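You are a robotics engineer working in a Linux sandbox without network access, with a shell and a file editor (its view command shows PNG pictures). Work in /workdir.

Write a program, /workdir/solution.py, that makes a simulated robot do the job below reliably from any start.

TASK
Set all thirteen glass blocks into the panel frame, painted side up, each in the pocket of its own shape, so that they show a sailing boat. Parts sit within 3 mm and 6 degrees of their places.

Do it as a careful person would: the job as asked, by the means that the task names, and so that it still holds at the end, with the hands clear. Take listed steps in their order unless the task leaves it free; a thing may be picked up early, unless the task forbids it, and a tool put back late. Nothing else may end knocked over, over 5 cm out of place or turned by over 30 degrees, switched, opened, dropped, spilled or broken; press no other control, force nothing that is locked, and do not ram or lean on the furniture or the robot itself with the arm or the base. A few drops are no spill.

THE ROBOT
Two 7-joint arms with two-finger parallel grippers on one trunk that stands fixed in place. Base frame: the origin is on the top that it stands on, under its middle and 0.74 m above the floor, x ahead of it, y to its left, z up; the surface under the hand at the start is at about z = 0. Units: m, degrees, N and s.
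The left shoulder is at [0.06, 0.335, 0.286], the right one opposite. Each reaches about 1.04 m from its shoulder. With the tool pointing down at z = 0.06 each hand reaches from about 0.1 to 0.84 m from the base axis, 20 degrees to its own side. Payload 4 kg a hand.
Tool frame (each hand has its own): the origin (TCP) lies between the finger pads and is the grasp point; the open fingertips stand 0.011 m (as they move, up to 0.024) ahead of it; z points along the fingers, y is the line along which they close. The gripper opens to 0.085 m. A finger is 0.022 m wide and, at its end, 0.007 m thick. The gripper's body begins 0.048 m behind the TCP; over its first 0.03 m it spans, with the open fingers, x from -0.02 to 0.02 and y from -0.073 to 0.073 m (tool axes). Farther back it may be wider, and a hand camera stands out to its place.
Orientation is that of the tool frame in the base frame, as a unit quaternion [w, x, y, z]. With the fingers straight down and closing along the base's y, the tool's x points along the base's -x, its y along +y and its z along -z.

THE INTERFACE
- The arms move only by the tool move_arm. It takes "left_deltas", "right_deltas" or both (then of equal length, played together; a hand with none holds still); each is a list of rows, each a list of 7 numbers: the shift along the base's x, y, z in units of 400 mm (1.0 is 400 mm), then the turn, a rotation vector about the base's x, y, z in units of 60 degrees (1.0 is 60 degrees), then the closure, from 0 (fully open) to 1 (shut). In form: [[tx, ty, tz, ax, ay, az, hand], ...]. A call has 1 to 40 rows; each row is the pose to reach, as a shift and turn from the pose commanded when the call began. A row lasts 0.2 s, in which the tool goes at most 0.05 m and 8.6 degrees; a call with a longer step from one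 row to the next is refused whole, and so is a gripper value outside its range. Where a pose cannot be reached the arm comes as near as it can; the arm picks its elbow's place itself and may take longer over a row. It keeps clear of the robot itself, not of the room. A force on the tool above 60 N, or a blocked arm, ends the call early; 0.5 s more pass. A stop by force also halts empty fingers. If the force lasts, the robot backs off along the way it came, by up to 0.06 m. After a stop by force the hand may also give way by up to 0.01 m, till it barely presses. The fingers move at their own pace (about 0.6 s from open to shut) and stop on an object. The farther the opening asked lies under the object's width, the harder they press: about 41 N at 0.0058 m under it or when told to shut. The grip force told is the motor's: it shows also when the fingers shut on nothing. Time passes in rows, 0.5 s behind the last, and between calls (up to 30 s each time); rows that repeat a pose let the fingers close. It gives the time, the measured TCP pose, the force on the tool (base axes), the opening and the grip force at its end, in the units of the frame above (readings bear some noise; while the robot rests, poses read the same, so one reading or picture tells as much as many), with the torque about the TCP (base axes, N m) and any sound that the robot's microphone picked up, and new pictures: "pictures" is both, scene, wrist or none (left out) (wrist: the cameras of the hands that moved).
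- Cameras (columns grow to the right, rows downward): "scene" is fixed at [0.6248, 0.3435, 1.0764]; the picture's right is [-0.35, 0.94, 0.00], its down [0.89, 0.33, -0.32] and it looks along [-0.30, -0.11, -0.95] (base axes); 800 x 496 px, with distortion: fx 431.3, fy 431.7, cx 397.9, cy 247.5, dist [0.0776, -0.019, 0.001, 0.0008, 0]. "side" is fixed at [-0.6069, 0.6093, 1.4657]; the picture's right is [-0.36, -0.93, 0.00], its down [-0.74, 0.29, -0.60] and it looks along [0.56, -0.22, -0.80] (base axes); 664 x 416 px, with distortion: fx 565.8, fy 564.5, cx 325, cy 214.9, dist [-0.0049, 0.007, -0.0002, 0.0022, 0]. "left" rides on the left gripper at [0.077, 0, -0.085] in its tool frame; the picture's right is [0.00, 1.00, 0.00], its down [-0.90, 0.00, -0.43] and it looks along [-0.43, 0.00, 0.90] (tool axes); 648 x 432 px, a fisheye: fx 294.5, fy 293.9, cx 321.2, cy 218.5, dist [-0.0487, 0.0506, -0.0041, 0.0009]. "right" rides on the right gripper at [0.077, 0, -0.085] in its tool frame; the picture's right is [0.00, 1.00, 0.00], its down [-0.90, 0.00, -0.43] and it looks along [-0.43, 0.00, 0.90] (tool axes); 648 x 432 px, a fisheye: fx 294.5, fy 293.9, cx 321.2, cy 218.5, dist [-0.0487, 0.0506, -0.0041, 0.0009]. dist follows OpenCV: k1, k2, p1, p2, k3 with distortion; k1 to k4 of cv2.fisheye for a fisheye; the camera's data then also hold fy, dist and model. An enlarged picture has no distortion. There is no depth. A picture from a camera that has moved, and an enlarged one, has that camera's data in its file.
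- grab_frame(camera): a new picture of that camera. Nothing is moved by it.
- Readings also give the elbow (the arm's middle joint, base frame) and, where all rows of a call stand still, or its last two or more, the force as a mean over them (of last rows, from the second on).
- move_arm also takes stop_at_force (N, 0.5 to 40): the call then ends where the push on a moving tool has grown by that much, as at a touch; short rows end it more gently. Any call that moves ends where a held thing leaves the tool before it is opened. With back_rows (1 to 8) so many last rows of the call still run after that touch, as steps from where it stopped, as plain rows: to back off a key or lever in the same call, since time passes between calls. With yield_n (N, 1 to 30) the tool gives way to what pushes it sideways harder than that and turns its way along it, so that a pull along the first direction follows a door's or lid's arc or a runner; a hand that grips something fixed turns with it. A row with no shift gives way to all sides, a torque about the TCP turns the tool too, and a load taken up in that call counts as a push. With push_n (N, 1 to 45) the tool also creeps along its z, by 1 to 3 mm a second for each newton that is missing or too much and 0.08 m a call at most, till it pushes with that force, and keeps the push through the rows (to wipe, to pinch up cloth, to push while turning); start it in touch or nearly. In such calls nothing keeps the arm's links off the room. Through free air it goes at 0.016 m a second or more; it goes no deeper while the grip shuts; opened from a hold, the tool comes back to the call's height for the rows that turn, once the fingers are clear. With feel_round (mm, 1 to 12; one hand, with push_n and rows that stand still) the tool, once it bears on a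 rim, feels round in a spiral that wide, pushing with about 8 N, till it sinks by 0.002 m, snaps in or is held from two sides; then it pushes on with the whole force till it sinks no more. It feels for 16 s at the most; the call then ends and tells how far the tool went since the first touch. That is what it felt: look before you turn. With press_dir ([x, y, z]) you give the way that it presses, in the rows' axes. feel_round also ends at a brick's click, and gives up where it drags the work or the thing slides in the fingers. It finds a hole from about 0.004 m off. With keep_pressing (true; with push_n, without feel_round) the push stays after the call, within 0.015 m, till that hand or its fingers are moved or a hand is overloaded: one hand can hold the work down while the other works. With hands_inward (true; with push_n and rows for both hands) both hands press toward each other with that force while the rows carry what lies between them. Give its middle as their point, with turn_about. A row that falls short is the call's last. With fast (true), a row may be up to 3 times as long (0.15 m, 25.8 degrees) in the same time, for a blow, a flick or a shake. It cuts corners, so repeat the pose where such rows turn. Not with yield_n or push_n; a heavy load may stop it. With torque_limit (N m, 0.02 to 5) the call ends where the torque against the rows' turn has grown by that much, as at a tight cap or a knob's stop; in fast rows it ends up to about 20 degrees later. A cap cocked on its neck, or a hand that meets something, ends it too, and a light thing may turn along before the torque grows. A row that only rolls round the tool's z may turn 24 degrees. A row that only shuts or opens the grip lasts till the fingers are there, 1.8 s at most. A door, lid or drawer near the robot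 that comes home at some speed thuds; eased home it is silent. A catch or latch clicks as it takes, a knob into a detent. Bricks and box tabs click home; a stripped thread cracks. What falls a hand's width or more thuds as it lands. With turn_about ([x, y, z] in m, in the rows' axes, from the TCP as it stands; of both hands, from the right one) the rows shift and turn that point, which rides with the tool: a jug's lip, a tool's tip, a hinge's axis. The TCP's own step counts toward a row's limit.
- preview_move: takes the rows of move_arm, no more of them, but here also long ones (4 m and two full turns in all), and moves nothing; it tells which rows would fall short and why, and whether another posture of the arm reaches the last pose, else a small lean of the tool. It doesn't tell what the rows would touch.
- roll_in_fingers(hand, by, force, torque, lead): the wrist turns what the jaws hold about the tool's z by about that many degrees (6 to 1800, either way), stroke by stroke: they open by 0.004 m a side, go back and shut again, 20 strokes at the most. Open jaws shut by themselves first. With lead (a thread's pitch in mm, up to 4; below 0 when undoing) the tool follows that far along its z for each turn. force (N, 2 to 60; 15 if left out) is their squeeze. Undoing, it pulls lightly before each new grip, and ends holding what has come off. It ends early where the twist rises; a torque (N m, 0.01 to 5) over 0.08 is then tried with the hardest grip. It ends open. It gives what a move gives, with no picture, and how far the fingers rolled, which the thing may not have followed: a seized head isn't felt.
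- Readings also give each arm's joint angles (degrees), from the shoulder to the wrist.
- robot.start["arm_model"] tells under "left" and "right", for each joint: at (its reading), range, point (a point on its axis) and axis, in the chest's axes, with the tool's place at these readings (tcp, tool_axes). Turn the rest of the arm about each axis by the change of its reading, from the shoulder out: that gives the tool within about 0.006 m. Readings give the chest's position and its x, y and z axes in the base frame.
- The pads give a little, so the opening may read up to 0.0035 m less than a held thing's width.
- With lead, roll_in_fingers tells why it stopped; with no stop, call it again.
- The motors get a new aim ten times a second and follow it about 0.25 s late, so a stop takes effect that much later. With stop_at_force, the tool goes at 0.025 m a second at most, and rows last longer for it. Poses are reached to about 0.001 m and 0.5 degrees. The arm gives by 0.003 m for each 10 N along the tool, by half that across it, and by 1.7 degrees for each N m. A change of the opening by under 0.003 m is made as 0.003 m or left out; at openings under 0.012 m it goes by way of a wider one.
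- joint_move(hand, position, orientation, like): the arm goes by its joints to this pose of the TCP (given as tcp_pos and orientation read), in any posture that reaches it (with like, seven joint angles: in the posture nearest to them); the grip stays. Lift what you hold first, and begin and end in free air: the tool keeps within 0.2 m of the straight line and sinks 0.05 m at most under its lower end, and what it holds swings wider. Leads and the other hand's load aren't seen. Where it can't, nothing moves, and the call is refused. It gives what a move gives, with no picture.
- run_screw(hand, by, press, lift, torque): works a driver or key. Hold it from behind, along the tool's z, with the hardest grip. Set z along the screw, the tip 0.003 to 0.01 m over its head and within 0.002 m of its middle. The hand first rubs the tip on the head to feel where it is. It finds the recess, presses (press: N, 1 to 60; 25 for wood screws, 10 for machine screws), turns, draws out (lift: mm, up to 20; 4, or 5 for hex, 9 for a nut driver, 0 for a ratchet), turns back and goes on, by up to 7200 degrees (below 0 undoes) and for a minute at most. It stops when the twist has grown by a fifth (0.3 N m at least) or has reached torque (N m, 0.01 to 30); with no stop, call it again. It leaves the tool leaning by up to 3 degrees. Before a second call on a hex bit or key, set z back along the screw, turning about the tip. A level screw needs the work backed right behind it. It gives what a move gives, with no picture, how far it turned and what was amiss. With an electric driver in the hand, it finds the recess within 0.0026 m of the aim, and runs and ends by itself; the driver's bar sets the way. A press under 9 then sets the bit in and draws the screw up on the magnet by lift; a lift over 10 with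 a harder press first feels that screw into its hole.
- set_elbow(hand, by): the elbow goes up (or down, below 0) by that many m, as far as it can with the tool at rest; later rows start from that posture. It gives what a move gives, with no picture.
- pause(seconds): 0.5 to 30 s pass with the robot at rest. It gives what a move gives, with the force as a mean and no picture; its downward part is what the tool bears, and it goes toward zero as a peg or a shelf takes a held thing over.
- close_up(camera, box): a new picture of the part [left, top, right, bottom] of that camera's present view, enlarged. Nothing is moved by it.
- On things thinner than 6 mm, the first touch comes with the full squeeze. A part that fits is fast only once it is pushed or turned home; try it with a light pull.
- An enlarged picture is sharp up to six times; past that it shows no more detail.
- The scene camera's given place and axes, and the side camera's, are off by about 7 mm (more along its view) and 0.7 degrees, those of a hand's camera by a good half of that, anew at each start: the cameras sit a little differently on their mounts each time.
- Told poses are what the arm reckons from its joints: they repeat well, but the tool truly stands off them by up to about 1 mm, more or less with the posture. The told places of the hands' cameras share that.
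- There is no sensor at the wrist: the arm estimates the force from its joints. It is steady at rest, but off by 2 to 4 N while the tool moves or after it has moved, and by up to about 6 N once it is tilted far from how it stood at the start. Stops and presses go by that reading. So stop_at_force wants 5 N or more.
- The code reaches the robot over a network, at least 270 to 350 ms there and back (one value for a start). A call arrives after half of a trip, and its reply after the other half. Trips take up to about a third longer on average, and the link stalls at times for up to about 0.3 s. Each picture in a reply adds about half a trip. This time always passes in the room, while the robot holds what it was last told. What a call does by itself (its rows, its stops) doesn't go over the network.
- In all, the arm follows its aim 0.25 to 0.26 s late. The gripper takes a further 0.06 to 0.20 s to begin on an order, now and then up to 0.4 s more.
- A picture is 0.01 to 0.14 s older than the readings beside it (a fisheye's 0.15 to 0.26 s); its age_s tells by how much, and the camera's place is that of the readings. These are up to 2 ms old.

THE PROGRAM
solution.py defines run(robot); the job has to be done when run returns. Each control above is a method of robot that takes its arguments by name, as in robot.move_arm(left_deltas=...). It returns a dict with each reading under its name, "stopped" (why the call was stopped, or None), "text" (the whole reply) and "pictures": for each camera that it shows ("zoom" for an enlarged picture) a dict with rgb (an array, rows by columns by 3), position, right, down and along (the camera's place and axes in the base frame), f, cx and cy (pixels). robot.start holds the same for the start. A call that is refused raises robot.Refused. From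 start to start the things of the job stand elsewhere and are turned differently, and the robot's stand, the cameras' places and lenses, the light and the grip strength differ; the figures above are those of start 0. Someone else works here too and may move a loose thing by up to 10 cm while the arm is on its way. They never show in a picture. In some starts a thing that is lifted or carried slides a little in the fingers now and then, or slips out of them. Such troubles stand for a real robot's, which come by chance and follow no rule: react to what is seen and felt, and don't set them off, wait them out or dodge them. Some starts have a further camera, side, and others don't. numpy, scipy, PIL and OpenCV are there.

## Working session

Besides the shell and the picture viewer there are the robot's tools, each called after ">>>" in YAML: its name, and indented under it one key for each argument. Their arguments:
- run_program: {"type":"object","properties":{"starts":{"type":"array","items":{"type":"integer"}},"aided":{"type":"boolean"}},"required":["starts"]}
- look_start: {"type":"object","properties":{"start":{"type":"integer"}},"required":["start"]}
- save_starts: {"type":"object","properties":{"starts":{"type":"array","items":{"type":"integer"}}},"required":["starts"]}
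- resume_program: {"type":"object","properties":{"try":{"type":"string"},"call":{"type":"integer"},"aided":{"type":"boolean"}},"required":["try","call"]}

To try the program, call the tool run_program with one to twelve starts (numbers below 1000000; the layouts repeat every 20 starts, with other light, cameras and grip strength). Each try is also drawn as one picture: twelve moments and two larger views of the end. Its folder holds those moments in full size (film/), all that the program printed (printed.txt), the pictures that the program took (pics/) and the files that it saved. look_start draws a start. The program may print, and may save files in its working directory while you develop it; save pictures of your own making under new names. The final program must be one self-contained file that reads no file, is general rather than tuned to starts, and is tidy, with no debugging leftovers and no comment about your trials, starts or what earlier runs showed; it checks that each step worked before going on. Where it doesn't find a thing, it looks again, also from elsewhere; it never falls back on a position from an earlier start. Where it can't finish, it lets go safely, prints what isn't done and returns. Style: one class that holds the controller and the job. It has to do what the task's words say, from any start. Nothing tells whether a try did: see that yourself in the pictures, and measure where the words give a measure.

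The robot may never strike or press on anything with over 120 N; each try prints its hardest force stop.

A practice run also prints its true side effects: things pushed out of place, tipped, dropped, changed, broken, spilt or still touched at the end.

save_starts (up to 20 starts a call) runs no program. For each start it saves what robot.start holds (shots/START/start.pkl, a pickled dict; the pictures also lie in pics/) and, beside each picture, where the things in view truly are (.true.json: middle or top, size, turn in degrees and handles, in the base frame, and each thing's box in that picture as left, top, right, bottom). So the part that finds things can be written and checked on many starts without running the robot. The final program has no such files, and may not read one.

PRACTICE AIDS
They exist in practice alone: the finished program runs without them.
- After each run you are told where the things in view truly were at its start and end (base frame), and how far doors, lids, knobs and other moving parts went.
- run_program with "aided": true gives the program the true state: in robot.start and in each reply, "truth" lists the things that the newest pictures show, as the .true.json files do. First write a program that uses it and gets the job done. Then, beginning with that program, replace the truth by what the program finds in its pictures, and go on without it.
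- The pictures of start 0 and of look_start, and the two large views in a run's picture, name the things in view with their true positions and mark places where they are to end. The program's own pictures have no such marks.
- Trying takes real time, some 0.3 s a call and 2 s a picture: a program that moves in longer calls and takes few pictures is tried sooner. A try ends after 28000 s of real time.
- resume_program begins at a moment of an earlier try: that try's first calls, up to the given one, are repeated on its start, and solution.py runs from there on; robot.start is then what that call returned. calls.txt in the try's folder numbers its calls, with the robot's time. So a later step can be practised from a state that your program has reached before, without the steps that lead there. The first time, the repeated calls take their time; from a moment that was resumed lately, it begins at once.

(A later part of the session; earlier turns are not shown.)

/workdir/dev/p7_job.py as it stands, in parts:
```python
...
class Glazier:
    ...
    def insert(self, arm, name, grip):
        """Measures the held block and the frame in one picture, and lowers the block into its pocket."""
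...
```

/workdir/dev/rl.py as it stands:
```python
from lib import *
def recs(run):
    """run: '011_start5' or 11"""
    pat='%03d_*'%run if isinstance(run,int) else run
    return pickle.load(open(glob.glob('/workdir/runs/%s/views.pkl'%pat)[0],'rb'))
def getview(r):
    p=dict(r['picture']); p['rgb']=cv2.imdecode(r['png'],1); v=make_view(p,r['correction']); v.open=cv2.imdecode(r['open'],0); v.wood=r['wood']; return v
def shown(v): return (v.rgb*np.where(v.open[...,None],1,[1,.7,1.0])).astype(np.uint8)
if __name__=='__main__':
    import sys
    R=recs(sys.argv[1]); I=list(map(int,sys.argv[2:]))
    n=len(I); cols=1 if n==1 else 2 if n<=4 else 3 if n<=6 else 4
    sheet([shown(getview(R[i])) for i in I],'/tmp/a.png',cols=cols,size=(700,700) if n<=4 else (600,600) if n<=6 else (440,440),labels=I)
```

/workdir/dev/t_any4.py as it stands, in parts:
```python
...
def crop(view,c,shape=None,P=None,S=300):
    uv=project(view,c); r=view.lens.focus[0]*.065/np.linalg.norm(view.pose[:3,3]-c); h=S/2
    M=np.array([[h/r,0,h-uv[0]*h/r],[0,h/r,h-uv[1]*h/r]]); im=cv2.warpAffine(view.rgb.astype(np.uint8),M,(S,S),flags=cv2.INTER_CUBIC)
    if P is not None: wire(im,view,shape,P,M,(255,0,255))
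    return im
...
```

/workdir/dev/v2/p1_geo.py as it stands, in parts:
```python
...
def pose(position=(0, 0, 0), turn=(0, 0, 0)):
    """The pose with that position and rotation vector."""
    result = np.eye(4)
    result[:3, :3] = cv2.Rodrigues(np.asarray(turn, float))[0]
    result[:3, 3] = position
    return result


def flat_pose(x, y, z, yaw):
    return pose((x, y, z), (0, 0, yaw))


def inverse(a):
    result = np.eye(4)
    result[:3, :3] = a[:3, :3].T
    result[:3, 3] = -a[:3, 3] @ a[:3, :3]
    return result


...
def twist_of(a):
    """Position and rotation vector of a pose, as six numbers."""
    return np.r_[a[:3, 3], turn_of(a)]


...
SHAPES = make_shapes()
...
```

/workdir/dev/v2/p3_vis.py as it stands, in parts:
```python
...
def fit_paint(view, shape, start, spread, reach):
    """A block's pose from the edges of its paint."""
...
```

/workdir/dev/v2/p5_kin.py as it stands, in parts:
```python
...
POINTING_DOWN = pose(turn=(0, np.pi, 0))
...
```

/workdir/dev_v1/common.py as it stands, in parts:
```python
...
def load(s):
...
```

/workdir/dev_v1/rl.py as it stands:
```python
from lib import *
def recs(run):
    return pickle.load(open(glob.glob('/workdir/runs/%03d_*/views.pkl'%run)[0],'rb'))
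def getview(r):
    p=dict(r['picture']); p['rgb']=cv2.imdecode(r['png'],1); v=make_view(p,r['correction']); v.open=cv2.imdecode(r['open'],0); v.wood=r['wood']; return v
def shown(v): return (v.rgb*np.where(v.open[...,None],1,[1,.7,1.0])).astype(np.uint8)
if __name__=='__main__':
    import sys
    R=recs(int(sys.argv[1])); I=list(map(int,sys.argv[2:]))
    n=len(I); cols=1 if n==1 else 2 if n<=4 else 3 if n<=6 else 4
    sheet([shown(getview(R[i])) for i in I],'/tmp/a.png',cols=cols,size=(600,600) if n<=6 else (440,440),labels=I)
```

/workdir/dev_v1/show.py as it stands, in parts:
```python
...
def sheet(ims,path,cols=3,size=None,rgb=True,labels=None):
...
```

```bash
cd /workdir/runs; awk '$1>=97 && $1<=113' 016_start46/trace.txt | grep -vE "joint_move|stand_back|travel|look_at" | cut -c1-210; cd ../dev; cat t_any4.py | head -40; cat drops.py | head -30
```

```text
 97  205.8         view 25 right zoom
 97  205.8           paint left sky fit(<321.5 0.1 28.9 y0.5 t0.3> s=1.00 n=100 e=0.04 {0: 1.0, 1: 1.0, 2: 1.0, 3: 1.0})
 97  205.8         = fit_resting left sky -> <321.5 0.1 28.9 y0.5 t0.3> 
 97  205.8         = fit_frame <401.6 -16.8 15.0 y0.3 t0.0> -> fit(<401.6 -16.9 15.2 y0.3 t0.1> s=0.93 n=287 e=0.16 {2: 1.0, 4: 0.98, 5: 1.0, 6: 1.0, 7: 0.71}) 
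 97  205.8         = fit_frame <401.6 -16.8 15.0 y0.3 t0.0> -> fit(<401.6 -16.9 15.2 y0.3 t0.1> s=0.94 n=290 e=0.18 {2: 1.0, 4: 0.98, 5: 1.0, 6: 1.0, 7: 0.76}) 
 97  205.8         note left sky <321.5 0.1 28.9 y0.5 t0.3> SEATED (array([-0.24, -0.54, -0.16]), array([-0.07,  0.33,  0.12]))
 97  205.8       = verify -> True 
 97  205.8   = insert -> True (0.8s)
 97  205.8 FRAME SHIFT 15 mm 0 deg
 97  205.8 = direct_plan white -> plan(left kind=[0, 180.0, 0.0, 0.0] gcost=0.00 turn=45 b=0 l=0 gap=0.050 cost=0.29 q=[71.0, 49.0, -0.0, 68.0, 0.0, 63.0, -26.0] goal=<362.4 6.8 29.1 y0.3 t0.1>) 
 97  205.8 transfer white plan(left kind=[0, 180.0, 0.0, 0.0] gcost=0.00 turn=45 b=0 l=0 gap=0.050 cost=0.29 q=[71.0, 49.0, -0.0, 68.0, 0.0, 63.0, -26.0] goal=<362.4 6.8 29.1 y0.3 t0.1>)
102  218.6   verify left white <252.0 -232.0 22.0 y-45.0 t0.0> 0.0300
103  218.6     view 26 left zoom
103  218.6       paint white fit(<250.1 -231.3 21.6 y-45.5 t0.3> s=1.00 n=108 e=0.10 {0: 1.0, 1: 1.0, 2: 1.0, 3: 1.0})
103  218.6     = fit_resting white -> <250.1 -231.3 21.6 y-45.5 t0.3> 
103  218.6     note white <250.1 -231.3 21.6 y-45.5 t0.3>  
103  218.6   = verify -> True 
104  218.6   = in_reach left -> True 
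104  218.6   take left white <250.1 -231.3 22.0 y-45.5 t0.0> ns
105  221.2     move_arm left 4 [0.2516, -0.2323, 0.067] w 0.0592 F [-1.3, 0.7, -1.9] g 0.1 q [70.4, 51.7, -1.3, 71.1, 1.2, 57.2, -26.4]  
106  223.7     move_arm left 3 [0.2516, -0.2327, 0.0319] w 0.0592 F [-0.6, 0.0, -0.5] g 0.0 q [70.4, 54.6, -1.3, 72.2, 1.2, 53.2, -26.5]  
107  225.5     move_arm left 3 [0.2517, -0.2327, 0.0322] w 0.0448 F [-1.5, 0.5, -0.9] g 22.4 q [70.4, 54.6, -1.3, 72.2, 1.3, 53.2, -26.5]  
107  225.5   = take -> True 
108  231.7   move_arm left 23 [0.3642, 0.0067, 0.0753] w 0.0448 F [-1.1, 0.1, -2.5] g 22.7 q [52.5, 35.5, 8.6, 105.6, -7.9, 39.3, -39.5]  
108  231.7   insert left white <2.1 -0.0 9.7 y0.0 t180.0>
109  231.7     view 27 left zoom
109  231.7       paint white fit(<362.1 7.0 64.8 y0.2 t1.1> s=1.00 n=108 e=0.15 {0: 1.0, 1: 1.0, 2: 1.0, 3: 1.0})
109  231.7     = fit_held white -> <362.1 7.0 64.8 y0.2 t1.1> 
109  231.7     = fit_frame <387.8 -11.0 15.0 y0.3 t0.0> -> fit(<389.4 -11.0 15.0 y-0.0 t0.0> s=0.00 n=1 e=0.04 {3: 0.0, 4: 0.0, 5: 0.0, 6: 0.0, 7: 0.02}) 
109  231.7     = fit_frame <387.8 -11.0 15.0 y0.3 t0.0> -> fit(<387.8 -16.7 15.0 y0.4 t0.0> s=0.43 n=107 e=0.10 {2: 1.0, 3: 0.0, 4: 0.8, 5: 0.0, 6: 0.76, 7: 0.0}) 
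110  231.7     view 28 left wide
111  231.7     view 29 scene wide
111  231.7     find_frame [ns, ns]
111  231.7       = fit_frame <404.0 -16.0 15.0 y0.0 t0.0> -> fit(<402.8 -16.4 15.0 y0.3 t0.1> s=0.96 n=475 e=0.18 {0: 1.0, 2: 1.0, 3: 1.0, 4: 0.94, 5: 0.99, 6: 0.98, 7: 0.93}) 
111  231.7       = fit_frame <407.3 -18.2 15.0 y-2.5 t0.0> -> fit(<402.8 -16.4 15.0 y0.3 t0.1> s=0.95 n=485 e=0.19 {0: 1.0, 2: 1.0, 3: 0.47, 4: 0.94, 5: 0.99, 6: 0.98, 7: 0.93}) 
111  231.7       = fit_frame <405.8 -13.0 15.0 y-2.5 t0.0> -> fit(<402.8 -16.4 15.0 y0.3 t0.1> s=0.97 n=512 e=0.18 {0: 1.0, 2: 1.0, 3: 0.75, 4: 0.96, 5: 0.99, 6: 0.98, 7: 0.93}) 
111  231.7       = fit_frame <393.7 -165.4 15.0 y175.0 t0.0> -> fit(<390.5 -164.9 15.6 y174.7 t0.2> s=0.04 n=21 e=0.34 {1: 0.0, 2: 0.0, 3: 0.07, 4: 0.0, 5: 0.06, 6: 0.08, 7: 0.03}) 
111  231.7       = fit_frame <212.0 -358.6 15.0 y-115.0 t0.0> -> fit(<214.7 -364.8 20.8 y-114.9 t0.1> s=0.05 n=18 e=0.23 {1: 0.0, 4: 0.09, 5: 0.0, 6: 0.04, 7: 0.05}) 
111  231.7       = fit_frame <395.0 -9.3 15.0 y7.5 t0.0> -> fit(<402.8 -16.4 15.0 y0.3 t0.1> s=0.97 n=494 e=0.18 {0: 1.0, 2: 1.0, 3: 1.0, 4: 0.94, 5: 0.99, 6: 0.98, 7: 0.94}) 
111  231.7     = find_frame -> True (0.6s)
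111  231.7     = is_free left -> True 
112  235.1     move_arm left 2 [0.3798, -0.0012, 0.081] w 0.0448 F [-1.2, 0.4, -1.9] g 22.5 q [57.0, 40.0, 13.3, 95.3, -5.5, 51.6, -42.8]  
113  235.1     view 30 left zoom
113  235.1       paint white fit(<371.6 0.1 63.8 y-0.4 t9.7> s=0.91 n=98 e=0.22 {0: 1.0, 1: 1.0, 2: 0.52, 3: 1.0})
113  235.1     = fit_held white -> <371.6 0.1 63.8 y-0.4 t9.7> 
113  235.1     = fit_frame <402.8 -16.4 15.0 y0.3 t0.0> -> fit(<402.6 -16.4 15.0 y0.4 t0.1> s=0.96 n=265 e=0.08 {2: 1.0, 3: 1.0, 4: 0.99, 5: 0.99, 6: 0.99, 7: 0.82}) 
113  235.1     = fit_frame <402.8 -16.4 15.0 y0.3 t0.0> -> fit(<402.6 -16.4 15.0 y0.4 t0.1> s=0.96 n=265 e=0.08 {2: 1.0, 3: 1.0, 4: 0.99, 5: 0.99, 6: 0.99, 7: 0.82}) 
113  235.1     lower left <381.6 3.2 83.9 y161.1 t175.5> <383.8 2.8 46.9 y161.1 t175.5> 0.0010
from drops import *
import time
def wire(im,view,shape,P,M,col):
    uv=project(view,apply(P,shape.corners))@M[:,:2].T+M[:,2]
    for a,b in EDGE_ENDS:
        if a<8: cv2.line(im,*[tuple(np.round(uv[k]*16).astype(int).tolist()) for k in(a,b)],col if min(a,b)<4 else (255,255,0),1,cv2.LINE_AA,4)
def crop(view,c,shape=None,P=None,S=300):
    uv=project(view,c); r=view.lens.focus[0]*.065/np.linalg.norm(view.pose[:3,3]-c); h=S/2
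    M=np.array([[h/r,0,h-uv[0]*h/r],[0,h/r,h-uv[1]*h/r]]); im=cv2.warpAffine(view.rgb.astype(np.uint8),M,(S,S),flags=cv2.INTER_CUBIC)
    if P is not None: wire(im,view,shape,P,M,(255,0,255))
    return im
def truecen(sh,P):
    b=sh.body; return apply(P,[*(b.min(0)+b.max(0))/2,-.011])
if __name__=='__main__':
  ims=[];lab=[]
  for run,v,n in [('015_start42',35,'white'),('015_start42',49,'pale blue'),('015_start40',45,'right sky'),('015_start40',83,'red')]:
    R=recs(run); t=tmatch(R[v]['truth'],n); c=np.array(t['centre']); print(run,n,t['centre'],t['tilt'],t['foot_top_z'])
    for i in range(v-2,v+1): ims.append(crop(getview(R[i]),c)); lab.append('%s %d t%d'%(n,i,t['tilt']))
  sheet(ims,'/tmp/b.png',cols=6,labels=lab)
from rl import *
import sys,re
TORD=['navy','teal','blue','aqua','red','green','left sky','white','orange','right sky','pale blue','cream','yellow']
def tmatch(tr,name):
    b=SHAPES[name].body; sz=np.ptp(b,axis=0)
    c=[t for t in tr if 'block' in t['name']]
    if len(c)==13: return c[TORD.index(name)]
    c=[t for t in c if abs(t['size'][0]-sz[0])<.0012 and abs(t['size'][1]-sz[1])<.0012]
    return c[0] if c else None
if __name__=='__main__':
  for f in sorted(glob.glob('/workdir/runs/%s*/trace.txt'%sys.argv[1])):
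    run=f.split('/')[-2]; R=recs(run); print('==',run); L=open(f).read().split('\n'); name=None
    for i,l in enumerate(L):
        m=re.search(r'transfer (.*) plan',l)
        if m: name=m.group(1)
        if 'DROP' in l or 'left the tool' in l:
            v=next(int(re.search(r'view (\d+)',x).group(1)) for x in L[i:] if re.search(r'view (\d+)',x))
            t=tmatch(R[v]['truth'],name)
            j=next((j for j in range(i,len(L)) if '= look_for' in L[j]),len(L)-1)
            notes=[x[11:].strip() for x in L[i:j] if 'note '+name in x]
            nv=sum(' view ' in x for x in L[i:j])
            print(l[:4],name,l[11:].strip()[:18],'view',v,nv,'| true',t and (t['centre'],t['yaw'],'tilt',t['tilt'],t['foot_top_z']),'|',notes[-1:] )
```

```bash
cd /workdir/dev; cat > /tmp/v.py <<'E'
import sys; sys.path.insert(0,'/workdir/dev')
from t_any4 import *
R=recs('016_start46'); sh=SHAPES['white']; ims=[]
for i,P in ((27,flat_pose(.3621,.007,.0648,0)),(30,None),(31,None),(33,None)):
    v=getview(R[i]); c=np.array([.375,.002,.06 if i<31 else .03]) if i>27 else P[:3,3]
    ims.append(crop(v,c,S=480))
sheet(ims,'/tmp/b.png',cols=2,labels=['27','30','31','33'])
E
python3 /tmp/v.py
```

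```text
(no output)
```

View /tmp/b.png

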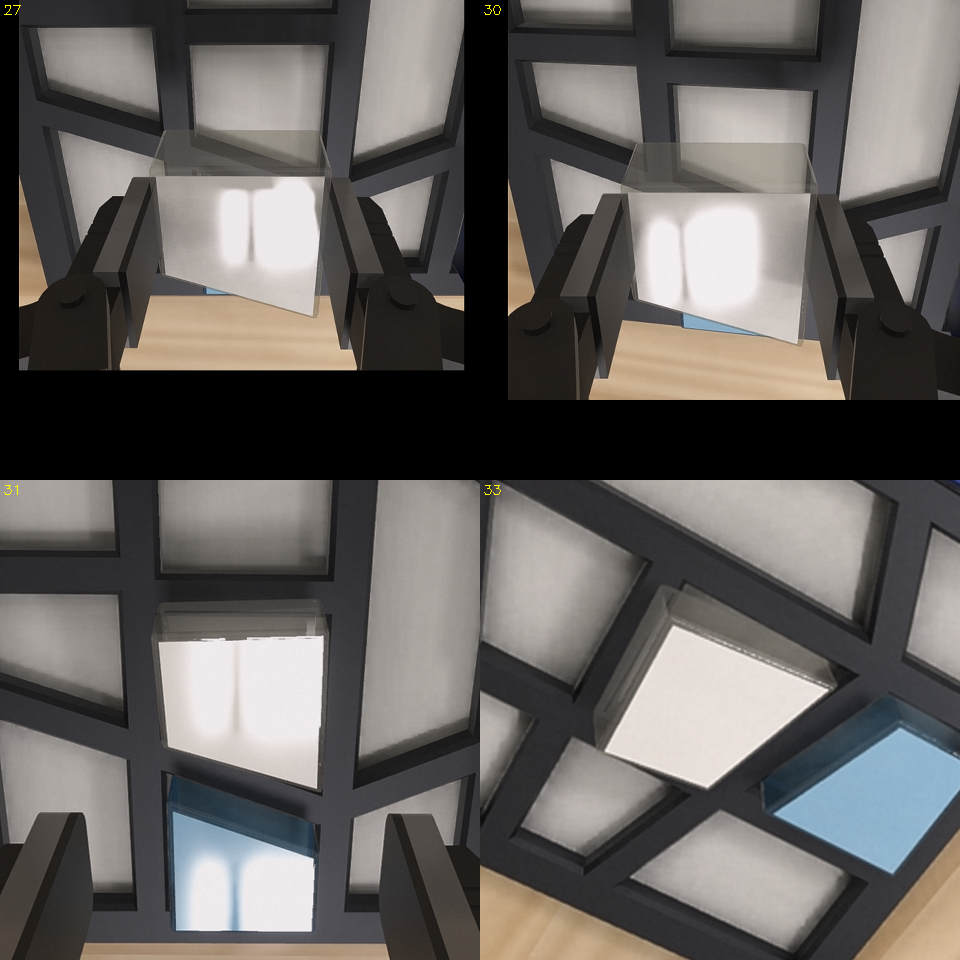

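```bash
cd /workdir/dev; cat rl.py; cat > mkheld.py <<'E'
from drops import *
out=[]
for f in sorted(sum((glob.glob('/workdir/runs/%s*/trace.txt'%p) for p in sys.argv[1:]),[])):
    run=f.split('/')[-2]; R=recs(run); v=None; grip=None; pend=None
    for l in open(f):
        t=l[11:].strip()
        m=re.match(r'insert (left|right) (.*?) <(\S+) (\S+) (\S+) y(\S+) t(\S+)>',t)
        if m: arm,name=m.group(1),m.group(2); g=[float(x) for x in m.groups()[2:]]; k=0
        m=re.match(r'transfer .* kind=\[(.*?)\]',t)
        if m: kind=eval(m.group(1))
        m=re.match(r'view (\d+)',t)
        if m: v=int(m.group(1))
        if t.startswith('= fit_held'):
            G=pose(np.array(g[:3])/1000)@pose(turn=(0,0,np.radians(kind[1])))@pose(turn=(np.radians(kind[3]),np.radians(kind[2]),0))@POINTING_DOWN
            out.append(dict(run=run,v=v,name=name,guess=R[v]['arms'][arm][0]@inverse(G),k=k,rec=R[v],res=t)); k+=1
pickle.dump(out,open('held.pkl','wb')); print(len(out))
E
python3 mkheld.py 011 012 013 015 016; cat > t_h4.py <<'E'
from drops import *
H=pickle.load(open('held.pkl','rb'))
def d(a,b): t=twist_of(inverse(a)@b); return np.r_[t[:3]*1000,np.degrees(t[3:])].round(1)
n=0
for i,h in enumerate(H):
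    v=getview(h['rec']); v.open[:]=1; sh=SHAPES[h['name']]
    f=fit_paint(v,sh,h['guess'],(0.004, 0.0015, 0.004, 0.02, 0.15, 0.02),.004)
    g=fit_paint(v,sh,h['guess'],(0.004, 0.0015, 0.004, 0.02, 0.15, 0.02),.002)
    if f.support<.97 or g.support<.97 or np.abs(d(f.pose,g.pose)).max()>1:
        n+=1; print(i,h['run'],h['v'],h['name'],h['k'],'| %.2f %.2f'%(f.support,min(f.groups.values())),d(h['guess'],f.pose),'| %.2f %.2f'%(g.support,min(g.groups.values())),d(h['guess'],g.pose))
print(n,len(H))
E
OMP_NUM_THREADS=1 python3 t_h4.py
```

```text
from lib import *
def recs(run):
    """run: '011_start5' or 11"""
    pat='%03d_*'%run if isinstance(run,int) else run
    return pickle.load(open(glob.glob('/workdir/runs/%s/views.pkl'%pat)[0],'rb'))
def getview(r):
    p=dict(r['picture']); p['rgb']=cv2.imdecode(r['png'],1); v=make_view(p,r['correction']); v.open=cv2.imdecode(r['open'],0); v.wood=r['wood']; return v
def shown(v): return (v.rgb*np.where(v.open[...,None],1,[1,.7,1.0])).astype(np.uint8)
if __name__=='__main__':
    import sys
    R=recs(sys.argv[1]); I=list(map(int,sys.argv[2:]))
    n=len(I); cols=1 if n==1 else 2 if n<=4 else 3 if n<=6 else 4
    sheet([shown(getview(R[i])) for i in I],'/tmp/a.png',cols=cols,size=(700,700) if n<=4 else (600,600) if n<=6 else (440,440),labels=I)Traceback (most recent call last):
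  File "/workdir/dev/mkheld.py", line 14, in <module>
    G=pose(np.array(g[:3])/1000)@pose(turn=(0,0,np.radians(kind[1])))@pose(turn=(np.radians(kind[3]),np.radians(kind[2]),0))@POINTING_DOWN
                                                                                            ~~~~^^^
IndexError: tuple index out of range
Traceback (most recent call last):
  File "/workdir/dev/t_h4.py", line 2, in <module>
    H=pickle.load(open('held.pkl','rb'))
                  ~~~~^^^^^^^^^^^^^^^^^
FileNotFoundError: [Errno 2] No such file or directory: 'held.pkl'
```

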